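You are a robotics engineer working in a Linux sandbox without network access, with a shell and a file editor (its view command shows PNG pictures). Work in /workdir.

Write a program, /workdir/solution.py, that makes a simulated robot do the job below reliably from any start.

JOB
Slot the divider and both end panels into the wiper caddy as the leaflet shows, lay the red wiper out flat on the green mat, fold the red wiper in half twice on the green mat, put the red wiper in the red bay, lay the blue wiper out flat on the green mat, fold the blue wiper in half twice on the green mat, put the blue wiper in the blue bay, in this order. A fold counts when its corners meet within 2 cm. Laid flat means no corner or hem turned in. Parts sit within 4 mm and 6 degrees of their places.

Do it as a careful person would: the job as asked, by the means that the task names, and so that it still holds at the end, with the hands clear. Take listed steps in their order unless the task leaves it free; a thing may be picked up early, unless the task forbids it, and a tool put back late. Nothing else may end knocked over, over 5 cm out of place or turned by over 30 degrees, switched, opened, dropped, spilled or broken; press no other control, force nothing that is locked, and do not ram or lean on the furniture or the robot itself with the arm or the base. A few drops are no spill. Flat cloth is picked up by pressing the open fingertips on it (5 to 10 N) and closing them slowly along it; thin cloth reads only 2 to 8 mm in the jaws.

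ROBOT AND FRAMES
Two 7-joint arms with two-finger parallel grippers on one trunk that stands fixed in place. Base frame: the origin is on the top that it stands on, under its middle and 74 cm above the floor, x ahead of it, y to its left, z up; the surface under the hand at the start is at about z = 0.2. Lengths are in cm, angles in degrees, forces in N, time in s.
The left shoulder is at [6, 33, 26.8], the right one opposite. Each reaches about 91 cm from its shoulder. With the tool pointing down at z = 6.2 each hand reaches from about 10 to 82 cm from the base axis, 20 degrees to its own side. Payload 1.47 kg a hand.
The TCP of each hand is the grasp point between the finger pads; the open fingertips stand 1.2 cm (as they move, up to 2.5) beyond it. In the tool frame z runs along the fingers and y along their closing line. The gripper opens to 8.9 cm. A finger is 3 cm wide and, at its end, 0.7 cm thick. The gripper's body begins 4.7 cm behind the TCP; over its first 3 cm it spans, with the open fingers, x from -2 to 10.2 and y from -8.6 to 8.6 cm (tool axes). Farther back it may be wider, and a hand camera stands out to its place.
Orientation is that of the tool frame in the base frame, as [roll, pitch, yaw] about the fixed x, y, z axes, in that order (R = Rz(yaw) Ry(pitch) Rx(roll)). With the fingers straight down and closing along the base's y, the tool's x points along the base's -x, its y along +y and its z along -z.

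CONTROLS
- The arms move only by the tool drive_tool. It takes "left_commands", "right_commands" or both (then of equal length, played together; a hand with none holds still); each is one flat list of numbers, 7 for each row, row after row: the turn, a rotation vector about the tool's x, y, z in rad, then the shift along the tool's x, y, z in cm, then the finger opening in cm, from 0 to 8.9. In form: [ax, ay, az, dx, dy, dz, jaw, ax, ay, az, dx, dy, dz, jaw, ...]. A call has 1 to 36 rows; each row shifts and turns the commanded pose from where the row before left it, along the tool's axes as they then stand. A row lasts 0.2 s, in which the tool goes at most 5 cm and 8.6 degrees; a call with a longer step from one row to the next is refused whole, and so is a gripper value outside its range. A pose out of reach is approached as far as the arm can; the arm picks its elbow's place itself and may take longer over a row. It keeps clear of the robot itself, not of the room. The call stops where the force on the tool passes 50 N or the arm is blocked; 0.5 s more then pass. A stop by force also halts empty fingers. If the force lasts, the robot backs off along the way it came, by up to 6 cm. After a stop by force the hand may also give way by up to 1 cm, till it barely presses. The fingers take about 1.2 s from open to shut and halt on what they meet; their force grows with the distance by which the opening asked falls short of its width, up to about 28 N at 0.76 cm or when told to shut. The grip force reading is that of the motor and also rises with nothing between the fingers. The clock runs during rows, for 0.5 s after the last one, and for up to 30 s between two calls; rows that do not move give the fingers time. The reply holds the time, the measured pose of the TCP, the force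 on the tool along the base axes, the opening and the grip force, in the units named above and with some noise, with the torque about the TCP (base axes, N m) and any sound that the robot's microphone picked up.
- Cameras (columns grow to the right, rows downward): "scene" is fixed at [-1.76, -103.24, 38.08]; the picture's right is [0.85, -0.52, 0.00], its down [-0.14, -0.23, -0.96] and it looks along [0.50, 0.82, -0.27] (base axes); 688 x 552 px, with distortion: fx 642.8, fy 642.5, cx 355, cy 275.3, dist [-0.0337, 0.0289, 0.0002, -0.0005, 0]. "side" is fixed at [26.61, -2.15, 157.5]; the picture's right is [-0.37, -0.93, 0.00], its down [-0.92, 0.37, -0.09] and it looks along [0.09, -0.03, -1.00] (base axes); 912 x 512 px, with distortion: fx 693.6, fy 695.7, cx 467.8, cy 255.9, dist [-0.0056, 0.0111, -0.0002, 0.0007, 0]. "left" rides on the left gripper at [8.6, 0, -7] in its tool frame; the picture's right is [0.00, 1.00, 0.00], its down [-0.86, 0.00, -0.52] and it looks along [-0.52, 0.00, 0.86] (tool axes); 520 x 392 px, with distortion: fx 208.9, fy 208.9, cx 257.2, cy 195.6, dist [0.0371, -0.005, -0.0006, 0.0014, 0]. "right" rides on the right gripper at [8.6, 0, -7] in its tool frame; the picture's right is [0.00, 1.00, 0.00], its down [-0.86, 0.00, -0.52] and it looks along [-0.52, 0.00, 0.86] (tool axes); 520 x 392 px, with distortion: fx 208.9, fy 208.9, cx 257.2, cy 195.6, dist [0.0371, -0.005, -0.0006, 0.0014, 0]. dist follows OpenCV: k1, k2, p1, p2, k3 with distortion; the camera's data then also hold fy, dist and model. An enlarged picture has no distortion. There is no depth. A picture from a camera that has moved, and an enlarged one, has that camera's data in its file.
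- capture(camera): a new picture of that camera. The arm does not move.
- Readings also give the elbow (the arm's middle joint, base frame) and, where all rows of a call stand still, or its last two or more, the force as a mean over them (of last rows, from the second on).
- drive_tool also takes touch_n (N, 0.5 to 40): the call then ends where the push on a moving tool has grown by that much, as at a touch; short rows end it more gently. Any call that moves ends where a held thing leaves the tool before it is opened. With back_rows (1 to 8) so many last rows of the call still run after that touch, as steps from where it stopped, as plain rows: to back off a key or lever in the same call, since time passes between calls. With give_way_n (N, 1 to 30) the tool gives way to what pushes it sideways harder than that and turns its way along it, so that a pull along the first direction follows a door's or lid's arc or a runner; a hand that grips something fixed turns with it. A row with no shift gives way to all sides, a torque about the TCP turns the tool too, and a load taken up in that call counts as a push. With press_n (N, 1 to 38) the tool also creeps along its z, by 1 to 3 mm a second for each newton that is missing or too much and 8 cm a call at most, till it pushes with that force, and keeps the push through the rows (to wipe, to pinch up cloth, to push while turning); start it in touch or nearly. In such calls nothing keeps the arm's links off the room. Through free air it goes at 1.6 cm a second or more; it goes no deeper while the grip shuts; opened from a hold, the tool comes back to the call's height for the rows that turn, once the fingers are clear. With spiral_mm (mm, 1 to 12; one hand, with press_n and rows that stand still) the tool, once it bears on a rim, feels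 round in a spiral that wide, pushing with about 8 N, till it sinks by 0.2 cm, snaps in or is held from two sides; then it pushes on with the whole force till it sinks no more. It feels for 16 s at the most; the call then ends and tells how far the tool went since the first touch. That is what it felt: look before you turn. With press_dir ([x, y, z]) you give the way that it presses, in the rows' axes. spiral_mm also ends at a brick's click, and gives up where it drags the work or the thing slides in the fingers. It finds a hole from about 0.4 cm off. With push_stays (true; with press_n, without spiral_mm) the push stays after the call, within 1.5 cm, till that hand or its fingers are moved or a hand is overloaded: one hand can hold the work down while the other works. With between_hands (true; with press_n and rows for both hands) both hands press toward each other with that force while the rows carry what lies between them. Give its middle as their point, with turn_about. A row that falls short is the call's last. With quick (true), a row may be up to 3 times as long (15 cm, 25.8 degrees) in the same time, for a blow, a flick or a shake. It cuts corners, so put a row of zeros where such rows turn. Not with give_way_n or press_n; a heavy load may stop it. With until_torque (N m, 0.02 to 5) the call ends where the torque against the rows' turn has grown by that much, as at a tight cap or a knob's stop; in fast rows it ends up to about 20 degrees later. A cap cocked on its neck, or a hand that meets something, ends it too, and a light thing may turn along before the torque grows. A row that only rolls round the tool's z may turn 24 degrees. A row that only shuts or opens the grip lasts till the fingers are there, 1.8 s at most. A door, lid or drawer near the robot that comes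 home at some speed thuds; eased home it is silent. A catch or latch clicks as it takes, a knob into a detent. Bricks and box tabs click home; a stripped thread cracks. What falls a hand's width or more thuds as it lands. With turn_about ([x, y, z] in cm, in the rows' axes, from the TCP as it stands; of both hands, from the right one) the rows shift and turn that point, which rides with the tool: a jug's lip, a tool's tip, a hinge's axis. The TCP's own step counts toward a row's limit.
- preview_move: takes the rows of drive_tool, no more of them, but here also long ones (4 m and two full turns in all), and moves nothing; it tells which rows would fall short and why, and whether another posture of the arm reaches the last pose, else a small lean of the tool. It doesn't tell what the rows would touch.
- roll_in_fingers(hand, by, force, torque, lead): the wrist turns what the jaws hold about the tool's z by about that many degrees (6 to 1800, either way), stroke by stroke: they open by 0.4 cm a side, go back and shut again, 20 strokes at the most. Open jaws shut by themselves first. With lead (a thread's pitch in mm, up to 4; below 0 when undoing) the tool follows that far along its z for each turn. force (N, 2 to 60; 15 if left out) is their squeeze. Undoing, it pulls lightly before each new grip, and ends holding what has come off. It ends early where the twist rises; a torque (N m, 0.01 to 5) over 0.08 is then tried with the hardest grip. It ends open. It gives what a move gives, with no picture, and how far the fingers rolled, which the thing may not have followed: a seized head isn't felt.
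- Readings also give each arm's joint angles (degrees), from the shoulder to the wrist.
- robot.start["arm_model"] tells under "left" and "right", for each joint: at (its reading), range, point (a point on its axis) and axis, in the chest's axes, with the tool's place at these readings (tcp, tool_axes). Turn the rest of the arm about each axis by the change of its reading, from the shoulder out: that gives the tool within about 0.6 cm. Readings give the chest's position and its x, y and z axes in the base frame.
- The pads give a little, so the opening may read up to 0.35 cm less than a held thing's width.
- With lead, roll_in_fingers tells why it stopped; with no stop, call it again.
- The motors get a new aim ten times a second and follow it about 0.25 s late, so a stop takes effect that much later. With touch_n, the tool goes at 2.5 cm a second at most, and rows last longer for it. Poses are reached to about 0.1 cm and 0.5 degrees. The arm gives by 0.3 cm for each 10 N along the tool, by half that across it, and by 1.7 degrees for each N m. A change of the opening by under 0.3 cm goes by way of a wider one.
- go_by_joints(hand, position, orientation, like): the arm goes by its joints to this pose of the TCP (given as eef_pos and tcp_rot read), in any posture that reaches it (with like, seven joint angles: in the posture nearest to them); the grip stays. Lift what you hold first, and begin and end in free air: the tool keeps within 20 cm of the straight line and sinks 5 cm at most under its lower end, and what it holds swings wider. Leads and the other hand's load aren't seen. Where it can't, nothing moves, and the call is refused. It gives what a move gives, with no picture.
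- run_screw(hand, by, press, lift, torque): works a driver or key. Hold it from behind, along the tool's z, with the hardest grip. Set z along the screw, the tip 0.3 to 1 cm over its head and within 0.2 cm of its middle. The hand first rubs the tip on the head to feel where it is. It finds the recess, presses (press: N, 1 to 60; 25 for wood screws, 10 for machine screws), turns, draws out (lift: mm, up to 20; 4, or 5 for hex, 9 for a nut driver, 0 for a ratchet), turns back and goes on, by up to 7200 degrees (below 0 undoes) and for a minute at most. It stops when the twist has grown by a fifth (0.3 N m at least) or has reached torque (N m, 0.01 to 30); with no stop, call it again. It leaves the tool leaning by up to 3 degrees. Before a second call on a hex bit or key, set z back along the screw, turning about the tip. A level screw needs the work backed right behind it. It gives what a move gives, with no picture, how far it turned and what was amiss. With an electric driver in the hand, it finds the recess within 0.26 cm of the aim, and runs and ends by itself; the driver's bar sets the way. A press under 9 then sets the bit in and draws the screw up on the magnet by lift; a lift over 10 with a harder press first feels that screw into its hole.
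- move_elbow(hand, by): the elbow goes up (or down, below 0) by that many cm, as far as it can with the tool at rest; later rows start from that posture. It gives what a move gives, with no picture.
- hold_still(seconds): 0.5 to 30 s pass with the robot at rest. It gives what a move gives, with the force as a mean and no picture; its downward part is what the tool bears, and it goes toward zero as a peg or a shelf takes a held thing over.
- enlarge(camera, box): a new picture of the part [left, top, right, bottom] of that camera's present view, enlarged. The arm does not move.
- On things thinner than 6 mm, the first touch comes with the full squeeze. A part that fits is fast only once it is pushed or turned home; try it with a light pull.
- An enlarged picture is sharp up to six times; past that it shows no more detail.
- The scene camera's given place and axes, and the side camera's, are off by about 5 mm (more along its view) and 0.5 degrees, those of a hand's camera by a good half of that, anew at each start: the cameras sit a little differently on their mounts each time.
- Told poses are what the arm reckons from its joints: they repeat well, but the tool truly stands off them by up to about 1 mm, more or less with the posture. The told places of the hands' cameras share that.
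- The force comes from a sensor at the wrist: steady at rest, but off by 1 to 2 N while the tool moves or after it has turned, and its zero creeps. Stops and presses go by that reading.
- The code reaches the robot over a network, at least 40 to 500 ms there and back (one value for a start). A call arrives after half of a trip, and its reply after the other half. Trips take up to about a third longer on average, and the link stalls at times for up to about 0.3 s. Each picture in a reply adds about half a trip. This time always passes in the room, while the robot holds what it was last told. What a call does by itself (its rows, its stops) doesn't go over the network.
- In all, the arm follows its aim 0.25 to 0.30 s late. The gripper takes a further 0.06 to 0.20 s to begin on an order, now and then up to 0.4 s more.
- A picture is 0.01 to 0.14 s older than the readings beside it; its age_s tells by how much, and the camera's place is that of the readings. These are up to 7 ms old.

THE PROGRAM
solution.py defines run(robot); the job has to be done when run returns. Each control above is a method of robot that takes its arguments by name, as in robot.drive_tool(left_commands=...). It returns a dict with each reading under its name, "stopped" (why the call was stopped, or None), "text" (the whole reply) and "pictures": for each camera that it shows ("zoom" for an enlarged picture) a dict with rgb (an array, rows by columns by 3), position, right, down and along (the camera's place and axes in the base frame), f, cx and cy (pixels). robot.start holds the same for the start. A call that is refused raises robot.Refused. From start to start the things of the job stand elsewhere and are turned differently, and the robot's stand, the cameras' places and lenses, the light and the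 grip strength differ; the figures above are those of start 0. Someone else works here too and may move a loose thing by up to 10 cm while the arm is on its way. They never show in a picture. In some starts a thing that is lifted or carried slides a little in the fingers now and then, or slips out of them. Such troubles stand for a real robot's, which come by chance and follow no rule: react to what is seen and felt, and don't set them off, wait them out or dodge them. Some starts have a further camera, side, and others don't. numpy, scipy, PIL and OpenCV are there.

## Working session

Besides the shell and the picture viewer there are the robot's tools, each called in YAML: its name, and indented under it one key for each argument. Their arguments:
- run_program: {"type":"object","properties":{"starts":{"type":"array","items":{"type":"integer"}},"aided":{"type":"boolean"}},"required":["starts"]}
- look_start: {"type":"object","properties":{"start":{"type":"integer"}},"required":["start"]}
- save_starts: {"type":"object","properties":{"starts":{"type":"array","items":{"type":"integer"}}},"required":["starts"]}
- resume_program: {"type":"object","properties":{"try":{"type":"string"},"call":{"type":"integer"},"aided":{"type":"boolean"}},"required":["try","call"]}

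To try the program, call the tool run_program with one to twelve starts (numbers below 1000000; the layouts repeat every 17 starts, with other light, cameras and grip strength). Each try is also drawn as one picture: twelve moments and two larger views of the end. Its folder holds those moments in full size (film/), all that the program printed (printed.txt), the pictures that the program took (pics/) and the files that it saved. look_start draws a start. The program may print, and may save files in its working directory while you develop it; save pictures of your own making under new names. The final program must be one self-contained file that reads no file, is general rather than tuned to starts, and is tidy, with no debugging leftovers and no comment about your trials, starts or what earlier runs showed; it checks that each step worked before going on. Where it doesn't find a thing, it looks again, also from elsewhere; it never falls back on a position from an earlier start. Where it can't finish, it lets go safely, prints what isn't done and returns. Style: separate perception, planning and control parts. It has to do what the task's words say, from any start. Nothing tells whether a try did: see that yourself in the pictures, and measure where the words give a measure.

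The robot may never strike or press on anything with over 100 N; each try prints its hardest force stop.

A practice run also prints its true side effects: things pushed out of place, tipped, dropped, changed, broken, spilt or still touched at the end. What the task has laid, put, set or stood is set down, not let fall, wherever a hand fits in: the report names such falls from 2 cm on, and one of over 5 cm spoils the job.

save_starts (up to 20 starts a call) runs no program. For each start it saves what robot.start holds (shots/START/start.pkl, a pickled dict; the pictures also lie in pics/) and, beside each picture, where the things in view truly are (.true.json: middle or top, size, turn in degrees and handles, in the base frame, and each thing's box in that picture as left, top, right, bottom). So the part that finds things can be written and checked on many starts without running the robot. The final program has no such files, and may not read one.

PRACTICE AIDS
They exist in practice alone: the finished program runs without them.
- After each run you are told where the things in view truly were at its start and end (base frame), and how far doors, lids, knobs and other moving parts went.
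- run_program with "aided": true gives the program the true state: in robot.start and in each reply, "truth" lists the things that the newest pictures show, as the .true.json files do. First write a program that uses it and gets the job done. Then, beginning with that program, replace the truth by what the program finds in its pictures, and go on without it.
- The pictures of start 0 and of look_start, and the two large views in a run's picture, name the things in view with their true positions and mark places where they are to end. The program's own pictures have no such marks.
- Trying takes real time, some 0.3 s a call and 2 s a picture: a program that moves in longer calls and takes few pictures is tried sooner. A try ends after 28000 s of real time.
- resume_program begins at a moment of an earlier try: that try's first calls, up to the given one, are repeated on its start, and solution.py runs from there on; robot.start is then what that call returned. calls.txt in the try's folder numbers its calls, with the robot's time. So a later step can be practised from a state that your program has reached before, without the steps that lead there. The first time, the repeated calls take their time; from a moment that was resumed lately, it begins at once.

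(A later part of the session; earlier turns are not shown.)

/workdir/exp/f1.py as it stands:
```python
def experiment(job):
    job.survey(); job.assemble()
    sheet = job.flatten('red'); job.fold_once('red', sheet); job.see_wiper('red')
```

```bash
cd /workdir; for s in 1 9 14 8 4 6; do echo == $s; awk '{k=substr($0,8,60); if(!(k in seen)||seen[k]<2) print; seen[k]++}' runs/025_start$s/log.txt | grep -v '^ *File\|^ *[\^~]\|^    [a-z]' | cut -c1-230 | head -24; done; grep -h 'end; real' runs/025*/log.txt
```

```text
== 1
  35.5   survey [41.52, -5.92] -0.02 {'left': [0.13, -0.15, 0.42, -0.06, 0.23, 0.31], 'right': [0.31, 0.35, 0.21, -0.24, 0.4, -0.11]}
  45.8   look_over_mat [21.3, 48.5] -0.0 room 14.8 spot [36.1, 20.1] [('end panel', 0.66, [39.6, 22.1]), ('divider', 0.65, [33.3, 17.5]), ('end panel', 0.64, [24.3, 17.3]), ('divider', 0.37, [22.1, 68.3])]
  45.8 > insert divider 0.0
  56.9   inspect #8 right 0.66 err [-0.07, -0.03] 0.2 grip [33.3, 17.5, 4.9, -89.8, 0.0, 0.0, 3.0]
  74.9   seat off [0.01, 0.03, 0.1]
  77.4 > insert end panel 17.8
  81.3   inspect #9 right 0.65 err [-0.1, -0.11] 0.0 grip [39.6, 22.1, 6.7, -100.6, 11.8, -2.2, 3.0]
 131.0   TROUBLE in seat the panel does not go into its slot
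 131.0   TROUBLE in insert the panel does not go into its slot
 131.0 > let_go
 131.0       ! stopped in row 11 (right hand): the held thing left the tool; the commanded pose is now the measured one
 142.5 > insert end panel 17.8
 151.4   look_over_mat [21.3, 49.0] -0.4 room 14.9 spot [36.0, 20.3] [('end panel', 0.65, [24.4, 17.3]), ('end panel', 0.34, [46.2, 4.9]), ('end panel', 0.31, [26.7, 63.3]), ('divider', 0.31, [23.5, 67.6])]
 156.5   inspect #12 right 0.18 err [-2.25, 1.26] 3.4 grip [46.2, 4.9, 6.7, -178.9, 0.0, -0.0, 3.0]
 156.5   TROUBLE in insert the end panel has been moved
 156.5 > let_go
 167.4   look_over_mat [21.3, 49.0] -0.3 room 14.9 spot [36.0, 20.3] [('end panel', 0.65, [24.3, 17.4]), ('end panel', 0.35, [46.3, 4.8])]
 172.6   inspect #15 right 0.16 err [-2.23, 1.69] -0.5 grip [46.3, 4.8, 6.7, -179.5, 0.0, -0.0, 3.0]
 172.6   TROUBLE in insert the end panel has been moved
 183.4   look_over_mat [21.3, 49.0] -0.3 room 14.9 spot [36.1, 20.3] [('end panel', 0.66, [24.4, 17.3]), ('end panel', 0.34, [46.5, 4.8]), ('end panel', 0.31, [26.8, 63.3])]
 188.6   inspect #18 right 0.18 err [-2.31, 1.27] 3.2 grip [46.5, 4.8, 6.7, -178.8, 0.0, -0.0, 3.0]
 188.6 Traceback (most recent call last):
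<run_path>.Trouble: the end panel has been moved

== 9
   0.0       ! head pan, tilt: [-14.5, 60.1]
   8.0       ! head pan, tilt: [-14.5, 60.1]
  35.7   survey [36.46, -51.0] -0.07 {'left': [-0.2, 0.22, -0.32, -0.05, 0.16, 0.11], 'right': [-0.04, 0.01, 0.59, -0.2, -0.11, -0.13]}
  40.4       preview: left hand would fall short: row 3, 4 (row 3: the arm would meet the other arm; short by 1.1 cm and 15.0 degrees; no clear posture reaches the last pose from here; it does
  46.3   look_over_mat [15.1, 3.7] 9.5 room 14.5 spot [31.9, -8.9] [('end panel', 0.65, [40.6, -19.0]), ('end panel', 0.64, [18.0, -23.1]), ('end panel', 0.53, [26.7, -29.5])]
  46.3 > insert divider 0.0
  62.2   look_over_mat [16.3, 3.5] -0.1 room 16.1 spot [32.4, -11.7] [('end panel', 0.69, [40.7, -19.1]), ('divider', 0.63, [26.8, -29.5]), ('end panel', 0.63, [18.1, -23.1])]
  68.3   inspect #10 right 0.67 err [0.0, 0.08] -0.7 grip [26.8, -29.5, 4.9, -250.4, -0.0, -0.0, 3.0]
  86.8   seat off [0.08, -0.09, -0.03]
  89.5 > insert end panel 17.8
  96.5   inspect #11 right 0.59 err [-0.07, 0.03] -0.7 grip [40.7, -19.1, 6.7, -117.5, 0.0, -0.0, 3.0]
 151.5   TROUBLE in seat the panel does not go into its slot
 151.5   TROUBLE in insert the panel does not go into its slot
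 151.5 > let_go
 151.5       ! head pan, tilt: [-14.5, 60.1] | stopped in row 12 (right hand): the held thing left the tool; the commanded pose is now the measured one
 164.3 > insert end panel 17.8
 173.4   look_over_mat [16.3, 3.5] -0.1 room 16.1 spot [32.5, -11.7] [('end panel', 0.65, [18.1, -23.0])]
 179.7   inspect #14 right 0.62 err [-0.03, -0.1] -0.4 grip [18.1, -23.0, 6.7, -259.9, -11.8, -2.1, 3.0]
 231.7   TROUBLE in seat the panel does not go into its slot
 231.7   TROUBLE in insert the panel does not go into its slot
 231.7 > let_go
 251.5   look_over_mat [16.3, 3.5] -0.2 room 16.2 spot [32.4, -11.8] [('end panel', 0.33, [33.6, -39.9])]
 256.9   inspect #17 right 0.14 err [3.19, 1.71] -0.3 grip [33.6, -39.9, 6.7, -183.5, -0.0, -0.0, 3.0]
 256.9   TROUBLE in insert the end panel has been moved
== 14
  23.9   survey [41.72, -45.95] -0.32 {'left': [-0.03, 0.1, 0.28, -0.0, 0.05, -0.13], 'right': [-0.03, -0.24, 0.02, 0.06, 0.02, 0.2]}
  32.8   look_over_mat [21.8, 8.9] -0.3 room 16.1 spot [37.8, -6.5] [('end panel', 0.6, [47.9, -15.7]), ('end panel', 0.56, [20.7, -15.9]), ('divider', 0.56, [34.5, -25.0])]
  32.8 > insert divider 0.0
  44.6   inspect #8 right 0.63 err [0.18, -0.06] -0.7 grip [34.5, -25.0, 4.9, -99.6, 0.0, -0.0, 3.0]
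  52.3       ! stopped in row 8 (right hand): the held thing left the tool; the commanded pose is now the measured one
  54.4   TROUBLE in insert stopped in row 8 (right hand): the held thing left the tool; the commanded pose is now the measured one
  54.4 > let_go
  56.9 > insert divider 0.0
  64.5   look_over_mat [21.4, 9.3] -0.3 room 16.2 spot [37.6, -6.1] [('divider', 0.67, [34.4, -24.8]), ('end panel', 0.66, [48.0, -15.5]), ('end panel', 0.63, [20.6, -15.9])]
  70.0   inspect #11 right 0.66 err [0.1, -0.06] -0.1 grip [34.4, -24.8, 4.9, -99.2, 0.0, -0.0, 3.0]
  77.8       ! stopped in row 7 (right hand): the held thing left the tool; the commanded pose is now the measured one
  79.8   TROUBLE in insert stopped in row 7 (right hand): the held thing left the tool; the commanded pose is now the measured one
  79.8 > let_go
  90.0   look_over_mat [21.4, 9.3] -0.3 room 16.2 spot [37.6, -6.1] [('divider', 0.68, [34.4, -24.8]), ('end panel', 0.64, [48.0, -15.5]), ('end panel', 0.63, [20.7, -15.9])]
  96.1   inspect #14 right 0.63 err [0.12, -0.06] 0.3 grip [34.4, -24.8, 4.9, -99.1, 0.0, -0.0, 3.0]
 139.4   TROUBLE in seat the panel does not go into its slot
 139.4   TROUBLE in insert the panel does not go into its slot
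 164.7   inspect #17 right 0.65 err [0.14, -0.16] -0.3 grip [37.3, -6.1, 4.9, -89.9, 0.0, 0.0, 3.0]
 172.4       ! heard: thud | stopped in row 16 (right hand): the held thing left the tool; the commanded pose is now the measured one
 176.1   TROUBLE in insert stopped in row 16 (right hand): the held thing left the tool; the commanded pose is now the measured one
 178.4 Traceback (most recent call last):
<run_path>.Trouble: stopped in row 16 (right hand): the held thing left the tool; the commanded pose is now the measured one

 178.4 end; real 244
== 8
  23.1   survey [41.44, -36.02] -0.11 {'left': [0.29, 0.19, -0.07, -0.04, -0.12, 0.19], 'right': [-0.15, -0.04, -0.4, 0.29, -0.04, -0.23]}
  32.2   look_over_mat [21.3, 18.6] -0.1 room 16.1 spot [37.4, -0.0] [('end panel', 0.72, [44.5, -19.0]), ('divider', 0.67, [33.0, -12.2]), ('end panel', 0.66, [21.4, -14.9])]
  32.2 > insert divider 0.0
  43.3   inspect #8 right 0.65 err [-0.01, -0.09] -0.0 grip [33.0, -12.2, 4.9, -90.8, 0.0, -0.0, 3.0]
  55.4       ! stopped in row 1 (right hand): the held thing left the tool; the commanded pose is now the measured one
  56.2   TROUBLE in seat stopped in row 1 (right hand): the held thing left the tool; the commanded pose is now the measured one
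  56.2   TROUBLE in insert stopped in row 1 (right hand): the held thing left the tool; the commanded pose is now the measured one
  56.2 > let_go
  59.9 > insert divider 0.0
  70.4   look_over_mat [21.4, 18.9] -0.6 room 16.1 spot [37.3, -0.1] [('end panel', 0.68, [44.4, -19.0]), ('end panel', 0.64, [21.3, -14.9])]
  80.7   look_over_mat [21.3, 18.7] -0.1 room 16.2 spot [37.5, -0.0] [('end panel', 0.69, [44.4, -19.1]), ('end panel', 0.64, [21.3, -14.9])]
  96.6   look_over_mat [21.3, 18.9] -0.1 room 16.1 spot [37.4, -0.0] [('end panel', 0.7, [44.5, -19.0]), ('end panel', 0.63, [21.2, -14.8])]
  96.6   TROUBLE in insert no standing divider was found
  96.6 > let_go
 107.0   look_over_mat [21.3, 18.7] -0.1 room 16.1 spot [37.4, -0.0] [('end panel', 0.71, [44.4, -19.1]), ('end panel', 0.66, [21.4, -15.0])]
 117.3   look_over_mat [21.3, 18.7] -0.1 room 16.2 spot [37.5, -0.0] [('end panel', 0.68, [44.5, -19.1]), ('end panel', 0.65, [21.3, -14.9])]
 133.0   look_over_mat [21.3, 18.9] -0.1 room 16.1 spot [37.4, -0.0] [('end panel', 0.71, [44.4, -19.0]), ('end panel', 0.64, [21.3, -14.9])]
 133.0   TROUBLE in insert no standing divider was found
 169.4 Traceback (most recent call last):
<run_path>.Trouble: no standing divider was found

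 169.4 end; real 218
== 4
  31.9   survey [36.41, -31.0] -0.04 {'left': [0.21, -0.13, 0.35, -0.06, 0.05, -0.27], 'right': [0.22, -0.12, -0.04, -0.19, 0.01, 0.27]}
  41.0   look_over_mat [16.3, 23.5] -0.0 room 14.8 spot [31.0, -0.0] [('end panel', 0.68, [41.6, -5.2]), ('end panel', 0.67, [33.5, 2.1]), ('divider', 0.62, [26.6, -6.2])]
  41.0 > insert divider 0.0
  52.7   inspect #8 right 0.67 err [0.01, -0.12] 0.2 grip [26.6, -6.2, 4.9, -80.4, 0.0, 0.0, 3.0]
  68.5   seat off [0.06, -0.01, -0.02]
  70.7 > insert end panel 17.8
  77.4   inspect #9 right 0.64 err [0.03, -0.22] -0.0 grip [41.6, -5.2, 6.7, -265.0, -0.0, -0.0, 3.0]
  93.5   seat off [0.09, -0.01, 0.0]
  95.8 > insert end panel -17.8
  98.8       preview: left hand would fall short: row 7, 8 (row 7: the arm would meet the other arm; short by 10.0 cm and 1.0 degrees; no clear posture reaches the last pose from here)
  98.8       preview: right hand would fall short: row 9, 10 (row 9: the arm would meet the robot's body; short by 0.6 cm and 0.0 degrees; no clear posture reaches the last pose from here)
  98.8       preview: left hand would fall short: row 7, 8 (row 7: the arm would meet the other arm; short by 8.8 cm and 2.0 degrees; no clear posture reaches the last pose from here)
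  98.8       preview: right hand would fall short: row 9, 10 (row 9: the arm would meet the robot's body; short by 5.2 cm and 1.0 degrees; no clear posture reaches the last pose from here)
  98.8       preview: right hand would fall short: row 12 (row 12: the arm would meet the robot's body; short by 9.7 cm and 0.0 degrees; no clear posture reaches the last pose from here)
  98.8       preview: left hand would fall short: row 8, 9, 10 (row 8: the arm would meet the other arm; short by 0.6 cm and 3.0 degrees; no clear posture reaches the last pose from here)
  98.8       preview: right hand would fall short: row 8 (row 8: the arm would meet the robot's body; short by 10.0 cm and 0.0 degrees; no clear posture reaches the last pose from here)
  98.8       preview: right hand would fall short: row 12 (row 12: the arm would meet the robot's body; short by 2.8 cm and 0.0 degrees; no clear posture reaches the last pose from here; it do
  98.8       preview: right hand would fall short: row 10 (row 10: the arm would meet the robot's body; short by 10.0 cm and 1.0 degrees; no clear posture reaches the last pose from here)
  98.8       preview: right hand would fall short: row 8 (row 8: the arm would meet the robot's body; short by 2.8 cm and 0.0 degrees; no clear posture reaches the last pose from here; it does
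  98.8       preview: left hand would fall short: row 8, 9, 10 (row 8: the arm would meet the other arm; short by 1.0 cm and 5.0 degrees; no clear posture reaches the last pose from here)
  98.8   TROUBLE in insert the end panel is out of reach
  98.8 > let_go
  98.8 > insert end panel -17.8
 113.0   look_over_mat [16.3, 23.5] -0.0 room 15.7 spot [31.9, -0.0] [('end panel', 0.69, [33.6, 2.1]), ('divider', 0.31, [-7.2, -2.2])]
== 6
  31.6   survey [36.5, -10.92] -0.11 {'left': [-0.24, -0.18, -0.07, -0.12, -0.12, 0.1], 'right': [0.24, -0.27, -0.02, -0.11, -0.03, -0.24]}
  40.3   look_over_mat [16.4, 43.8] -0.1 room 15.3 spot [31.6, 15.1] [('end panel', 0.65, [39.3, 19.6]), ('end panel', 0.58, [9.3, 13.5]), ('divider', 0.53, [26.5, 11.4]), ('divider', 0.33, [14.6, 58.8])]
  40.3 > insert divider 0.0
  51.1   inspect #8 right 0.67 err [-0.03, -0.06] 0.5 grip [26.5, 11.4, 4.9, -61.6, 0.0, 0.0, 3.0]
  67.5   seat off [0.05, -0.01, -0.04]
  69.7 > insert end panel 17.8
  72.8   inspect #9 right 0.67 err [-0.03, -0.12] -0.0 grip [39.3, 19.6, 6.7, -97.2, 11.9, -1.5, 3.0]
  90.0   seat off [-0.02, 0.11, -0.07]
  92.2 > insert end panel -17.8
  92.2       preview: right hand would fall short: row 3, 4, 5 (row 3: the arm would meet the other arm; short by 0.5 cm and 1.0 degrees; another posture of the arm reaches the last pose)
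  96.8   inspect #10 right 0.61 err [0.04, 0.1] 0.6 grip [9.3, 13.5, 6.7, 0.8, -0.0, 0.0, 3.0]
  96.8       ! right hand out of reach, approached as far as the arm can: row 1 (row 1: the arm would meet the other arm; short by 2.6 cm and 5.0 degrees)
  97.8   TROUBLE in insert a pose was out of reach
  97.8 > let_go
  97.8 > insert end panel -17.8
 106.8   look_over_mat [16.4, 43.8] -0.1 room 15.2 spot [31.5, 15.1] [('end panel', 0.61, [9.4, 13.6]), ('end panel', 0.35, [16.9, 58.1]), ('divider', 0.34, [17.6, 3.5]), ('divider', 0.32, [-2.8, 0.7])]
 106.8       preview: right hand would fall short: row 2, 3, 4, 5, 6, 7 (row 2: the arm would meet the other arm; short by 3.4 cm and 2.0 degrees; another posture of the arm reaches the last p
 106.8       preview: right hand would fall short: row 2, 3, 4, 5, 6, 7, 8, 9, 10 (row 2: the arm would meet the other arm; short by 1.7 cm and 15.0 degrees; another posture of the arm reaches
 112.5       preview: left hand would fall short: row 6 (row 6: the arm would meet the robot's body; short by 0.6 cm and 0.0 degrees; another posture of the arm reaches the last pose)
 112.5       ! left hand out of reach, approached as far as the arm can: row 10 (row 10: the arm would meet the robot's body; short by 4.4 cm and 1.0 degrees)
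 116.0   TROUBLE in inspect a pose was out of reach
 116.0   TROUBLE in insert a pose was out of reach
 116.0 > let_go
 128.2   look_over_mat [16.4, 43.7] -0.1 room 15.3 spot [31.6, 15.1] [('end panel', 0.61, [9.4, 13.6]), ('end panel', 0.36, [16.9, 59.2])]
 818.8 end; real 2399
 188.6 end; real 254
 921.3 end; real 2843
 178.4 end; real 244
 882.9 end; real 2326
 997.3 end; real 3012
 154.4 end; real 258
 376.3 end; real 816
 148.7 end; real 201
1013.8 end; real 3032
 169.4 end; real 218
 280.6 end; real 392
```

```bash
cd /workdir; ls; wc -l src/*.py exp/f1.py; cat tools/lg.sh; cat tools/mk.sh; cat src/a_head.py src/b_view.py
```

```text
exp
pics
runs
shots
solution.py
src
start0
tools
v
  135 src/a_head.py
  178 src/b_view.py
  173 src/c_things.py
  139 src/d_cloth.py
  209 src/e_plan.py
  157 src/f_rig.py
  301 src/g_job.py
  164 src/x_base.py
   73 src/z_dev.py
    3 exp/f1.py
 1532 total
# lg.sh prefix width [grep pattern]
for d in $(ls -d /workdir/runs/$1* | sort -V); do echo "== $(basename $d)"; grep -E "${3:-.}" $d/log.txt | cut -c1-${2:-200}; done; date
cd /workdir; cat src/[a-h]_*.py src/z_dev.py exp/$1.py > solution.py; cat src/[a-h]_*.py > /tmp/m.py; python -c "
import ast,sys; ast.parse(open('solution.py').read()); sys.path.insert(0,'/tmp'); import m; print('ok')"; date
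"""Assemble the wiper caddy, then flatten, fold and stow the red and the blue wiper.

Parts: geometry, perception (pictures to places), planning (places to poses),
control (poses to motion) and the job that ties them together. Units: cm, degrees, N.
"""
import itertools
from dataclasses import dataclass, field

import cv2
import numpy as np
from scipy import ndimage, optimize
from scipy.spatial.transform import Rotation

# ---------------------------------------------------------------- robot and work pieces

HANDS = ("left", "right")
OTHER = {"left": "right", "right": "left"}
SIDE = {"left": 1, "right": -1}
SHOULDER = {"left": np.array([6.0, 33.0]), "right": np.array([6.0, -33.0])}
OPEN = 8.9
CAMERA_AT = np.array([8.6, 0.0, -7.0])
CAMERA_SLANT = 31.0

MAT_TOP = 0.2
CADDY_HALF = np.array([19.5, 9.3])
CADDY_FLOOR, CADDY_RIM = 0.6, 5.7
SLOT_PITCH = 17.8
BAY_AT = {"red": -8.9, "blue": 8.9}
LABEL_HALF = np.array([5.5, 6.5])
PANEL_HALF, FOOT_HALF = 8.9, np.array([7.5, 1.4])
PANEL_HEIGHT = {"divider": 5.0, "end panel": 8.5}
LEAFLET_SLOPE, LEAFLET_TOP, LEAFLET_SPAN = 0.58, 27.5, (-45.0, 2.5)
WIPER = 27.5


class Trouble(Exception):
    """A step did not work out; the caller may look again and retry."""


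# ---------------------------------------------------------------- geometry

DOWN = Rotation.from_euler("xyz", [180, 0, 180], degrees=True)


def norm(v):
    return np.linalg.norm(v, axis=-1)


def unit(v):
    return v / np.maximum(norm(v), 1e-9)[..., None]


def across(v):
    """The vector a quarter turn to the left of v."""
    return np.stack([-v[..., 1], v[..., 0]], -1)


def heading(v):
    return np.degrees(np.arctan2(v[..., 1], v[..., 0]))


def along(angle):
    a = np.radians(angle)
    return np.stack([np.cos(a), np.sin(a)], -1)


def wrap(angle, period=360.0):
    return (angle + period / 2) % period - period / 2


def lift(xy, z):
    xy = np.asarray(xy, float)
    return np.concatenate([xy, np.broadcast_to(np.asarray(z, float), xy.shape[:-1])[..., None]], -1)


def fit_line(points):
    """A point on and the direction of the line through the points, outliers set aside."""
    dx, dy, x, y = cv2.fitLine(np.float32(points), cv2.DIST_HUBER, 0.05, 1e-3, 1e-3).ravel()
    return np.array([x, y], float), np.array([dx, dy], float)


def crossing(a, b):
    (p, d), (q, e) = a, b
    return p + d * ((q - p) @ across(e)) / (d @ across(e))


@dataclass
class Frame:
    """A place and a turn on the table."""
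    origin: np.ndarray
    angle: float

    @property
    def axes(self):
        return np.array([along(self.angle), along(self.angle + 90)])

    def out(self, local):
        return self.origin + np.asarray(local, float) @ self.axes

    def into(self, points):
        return (np.asarray(points, float) - self.origin) @ self.axes.T


def pose(xy, z, yaw, jaw, tilt=(0.0, 0.0)):
    """[x, y, z, yaw, tilt x, tilt y, jaw]. At yaw 0 the camera is on the hand's -x side and
    the jaws close along y; yaw is not wrapped, so that it tells how the wrist is wound."""
    return np.array([xy[0], xy[1], z, yaw, tilt[0], tilt[1], jaw], float)


def leaning(direction, angle):
    """The tilt that takes the wrist toward a direction."""
    return across(np.asarray(direction, float)) * angle


def attitude(p):
    return (Rotation.from_rotvec([p[4], p[5], 0], degrees=True)
            * Rotation.from_euler("z", p[3], degrees=True) * DOWN)


def pose_from(position, rotation, like):
    """The pose of a measured tool, with the winding and the jaw of a known pose."""
    finger = rotation.apply([0, 0, 1.0])
    axis = np.cross([0, 0, -1.0], finger)
    tilt = unit(axis) * np.degrees(np.arctan2(norm(axis), -finger[2]))
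    x = (Rotation.from_rotvec(tilt, degrees=True).inv() * rotation * DOWN.inv()).apply([1.0, 0, 0])
    return pose(position, position[2], like[3] + wrap(heading(x) - like[3]), like[6], tilt)


def moved(p, xy=(0.0, 0.0), dz=0.0, z=None, jaw=None):
    q = p.copy()
    q[:2] += xy
    q[2] = q[2] + dz if z is None else z
    if jaw is not None:
        q[6] = jaw
    return q


# ---------------------------------------------------------------- perception: pictures

class View:
    """One picture with its camera, corrected by the camera's mounting error."""

    def __init__(self, picture, hand=None, error=None):
        self.picture, self.hand = picture, hand
        self.rgb = np.asarray(picture["rgb"], np.float32)
        self.focal = np.array([picture["f"], picture.get("fy", picture["f"])], float)
        self.centre = np.array([picture["cx"], picture["cy"]], float)
        self.lens = np.array(picture.get("dist", [0.0] * 5), float)
        self.correct(np.zeros(6) if error is None else error)

    def correct(self, error):
        told = np.array([self.picture[k] for k in ("right", "down", "along")], float)
        told = Rotation.from_matrix(told).as_matrix()
        self.axes = Rotation.from_rotvec(error[3:], degrees=True).as_matrix() @ told
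        self.eye = np.array(self.picture["position"], float) + error[:3] @ told

    def project(self, points):
        c = (points - self.eye) @ self.axes.T
        depth = np.maximum(c[..., 2], 1e-3)
        x, y = np.clip(c[..., 0] / depth, -1.8, 1.8), np.clip(c[..., 1] / depth, -1.8, 1.8)
        k1, k2, p1, p2, k3 = self.lens
        r = x * x + y * y
        gain = 1 + r * (k1 + r * (k2 + r * k3))
        bent = np.stack([x * gain + 2 * p1 * x * y + p2 * (r + 2 * x * x),
                         y * gain + p1 * (r + 2 * y * y) + 2 * p2 * x * y], -1)
        return bent * self.focal + self.centre

    def rays(self, pixels):
        """Pixels as directions in the camera's own axes, at depth 1."""
        matrix = np.array([[self.focal[0], 0, self.centre[0]], [0, self.focal[1], self.centre[1]], [0, 0, 1]])
        flat = cv2.undistortPoints(np.asarray(pixels, float).reshape(-1, 1, 2), matrix, self.lens)
        return lift(flat.reshape(-1, 2), 1.0)

    def hit(self, rays, z):
        d = rays @ self.axes
        return self.eye[:2] + d[:, :2] * ((z - self.eye[2]) / np.minimum(d[:, 2], -0.05))[:, None]

    def ground(self, pixels, z):
        return self.hit(self.rays(pixels), z)

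    def sample(self, image, pixels):
        flat = np.float32(pixels).reshape(-1, 2)
        padded = np.concatenate([flat, np.zeros((-len(flat) % 512, 2), np.float32)]).reshape(-1, 512, 2)
        values = cv2.remap(image, padded, None, cv2.INTER_LINEAR, borderMode=cv2.BORDER_REPLICATE)
        values = values.reshape(-1, *image.shape[2:])[:len(flat)]
        return values.reshape(*pixels.shape[:-1], *image.shape[2:])

    def shows(self, points, margin=2):
        """Which points are in the picture and not behind the open fingers."""
        uv = self.project(points)
        rows, columns = self.rgb.shape[:2]
        c = (points - self.eye) @ self.axes.T
        x, y = np.abs(c[..., 0]) / np.maximum(c[..., 2], 1e-3), c[..., 1] / np.maximum(c[..., 2], 1e-3)
        free = (y < 0.12) | ((y < 0.7) & (x < 0.36)) | ((y < 0.5) & (x > 0.6 + y))
        return ((uv.min(-1) >= margin) & (uv[..., 0] < columns - margin) & (uv[..., 1] < rows - margin)
                & (free | (self.hand is None)))

    def tint(self, colour):
        """How much each pixel leans to a colour, whatever its brightness."""
        smooth = cv2.GaussianBlur(self.rgb, (0, 0), 0.8)
        r, g, b = np.moveaxis(smooth, -1, 0)
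        lead = {"red": r - np.maximum(g, b), "blue": b - np.maximum(r, g) / 2 - r / 2,
                "green": g - np.maximum(r, b) / 2 - r / 2}[colour]
        return lead / (r + g + b + 30)


def is_usable(picture):
    grey = np.asarray(picture["rgb"]).min(-1)
    return 10 < np.median(grey) < 215


def blobs(mask, least):
    found, _ = cv2.findContours(np.uint8(mask), cv2.RETR_EXTERNAL, cv2.CHAIN_APPROX_NONE)
    return [c[:, 0].astype(float) for c in found if cv2.contourArea(c) >= least]


def area_of(outline):
    return abs(cv2.contourArea(np.float32(outline)))


def step_offsets(profiles, offsets):
    """Where each profile falls most steeply, and by how much."""
    fall = ndimage.gaussian_filter1d(-np.gradient(profiles, axis=1), 1.0, axis=1)
    k = np.clip(fall.argmax(1), 1, len(offsets) - 2)
    rows = np.arange(len(k))
    a, b, c = fall[rows, k - 1], fall[rows, k], fall[rows, k + 1]
    shift = np.clip(0.5 * (a - c) / np.minimum(a - 2 * b + c, -1e-9), -1, 1)
    return offsets[k] + shift * (offsets[1] - offsets[0]), b


# ---------------------------------------------------------------- perception: caddy, mat, leaflet

TINT_LEAST = {"red": 0.11, "blue": 0.075, "green": 0.035}


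def label_sightings(view):
    """Middle and long direction of each red or blue patch that has the shape of a bay label."""
    found = {}
    for colour in BAY_AT:
        found[colour] = []
        for blob in blobs(view.tint(colour) > TINT_LEAST[colour], 150):
            outline = view.ground(blob, CADDY_FLOOR)
            hull = cv2.convexHull(np.float32(outline))[:, 0]
            middle, size, _ = cv2.minAreaRect(hull)
            if 7 < min(size) and max(size) < 15.5 and area_of(hull) > 0.8 * size[0] * size[1]:
                found[colour].append((np.array(middle), size[0] * size[1]))
    return found


def find_caddy(view):
    """The caddy's frame (x from the red to the blue bay) from its two labels, or None."""
    seen = label_sightings(view)
    pairs = [(abs(norm(blue - red) - SLOT_PITCH) - (a + b) / 100, red, blue)
             for (red, a), (blue, b) in itertools.product(seen["red"], seen["blue"])
             if abs(norm(blue - red) - SLOT_PITCH) < 2.5]
    if not pairs:
        return None
    _, red, blue = min(pairs, key=lambda pair: pair[0])
    return Frame((red + blue) / 2, float(heading(blue - red)))


def label_edges(view, caddy, reach):
    """Rays to the labels' edges: (rays, axis of the caddy, where the edge lies on that axis)."""
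    offsets = np.linspace(-reach, reach, 31)
    edges = []
    for colour, at in BAY_AT.items():
        tint, middle = view.tint(colour) * (view.rgb.sum(-1) + 30), np.array([at, 0.0])
        for axis, sign in itertools.product((0, 1), (-1, 1)):
            outward, lengthwise = np.eye(2)[axis] * sign, np.eye(2)[1 - axis]
            stations = np.linspace(-0.8, 0.8, 12)[:, None] * LABEL_HALF * lengthwise
            stations = stations + middle + outward * LABEL_HALF
            points = lift(caddy.out(stations[:, None] + offsets[:, None] * outward), CADDY_FLOOR)
            shift, strength = step_offsets(view.sample(tint, view.project(points)), offsets)
            found = lift(caddy.out(stations + shift[:, None] * outward), CADDY_FLOOR)
            sight = view.eye + (found - view.eye) * (view.eye[2] - CADDY_RIM) / (view.eye[2] - CADDY_FLOOR)
            clear = np.abs(caddy.into(sight[:, :2])[:, 1]) < CADDY_HALF[1] - 0.8
            good = view.shows(points).all(1) & clear & (strength > 0.4 * strength.max()) & (strength > 1)
            if good.sum() >= 4:
                edges.append((view.rays(view.project(found[good])), axis, stations[0, axis]))
    return edges


def calibrate(views, caddy, errors):
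    """Fit the caddy's frame and the mounting errors of the cameras to the labels' edges."""
    hands = sorted({view.hand for view in views})
    spread = np.tile([0.3, 0.3, 0.3, 0.3, 0.3, 0.3], len(hands))
    x = np.concatenate([caddy.origin, [caddy.angle, 0.0], *[errors[hand] for hand in hands]])

    def apply(x):
        for view in views:
            k = 4 + 6 * hands.index(view.hand)
            view.correct(x[k:k + 6])
        return Frame(x[:2], x[2])

    def misfit(x, edges):
        frame, parts = apply(x), [x[4:] / spread, x[3:4] / 0.05]
        for view, found in zip(views, edges):
            scatter = 0.002 * norm(view.eye - lift(caddy.origin, 0))
            for rays, axis, at in found:
                local = frame.into(view.hit(rays, CADDY_FLOOR))[:, axis]
                outward = np.sign(at if axis else abs(at) - SLOT_PITCH / 2) * (1 if axis else np.sign(at))
                parts.append((local - at - outward * x[3]) / scatter)
        return np.concatenate(parts)

    for reach in (1.5, 0.7, 0.5):
        frame = apply(x)
        edges = [label_edges(view, frame, reach) for view in views]
        if sum(len(found) for found in edges) < 5:
            raise Trouble("the caddy's labels are not in sight")
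        fit = optimize.least_squares(misfit, x, args=(edges,), loss="soft_l1")
        x = fit.x
    found = {hand: x[4 + 6 * k:10 + 6 * k] for k, hand in enumerate(hands)}
    return apply(x), {**errors, **found}, float(np.median(np.abs(fit.fun)))
```

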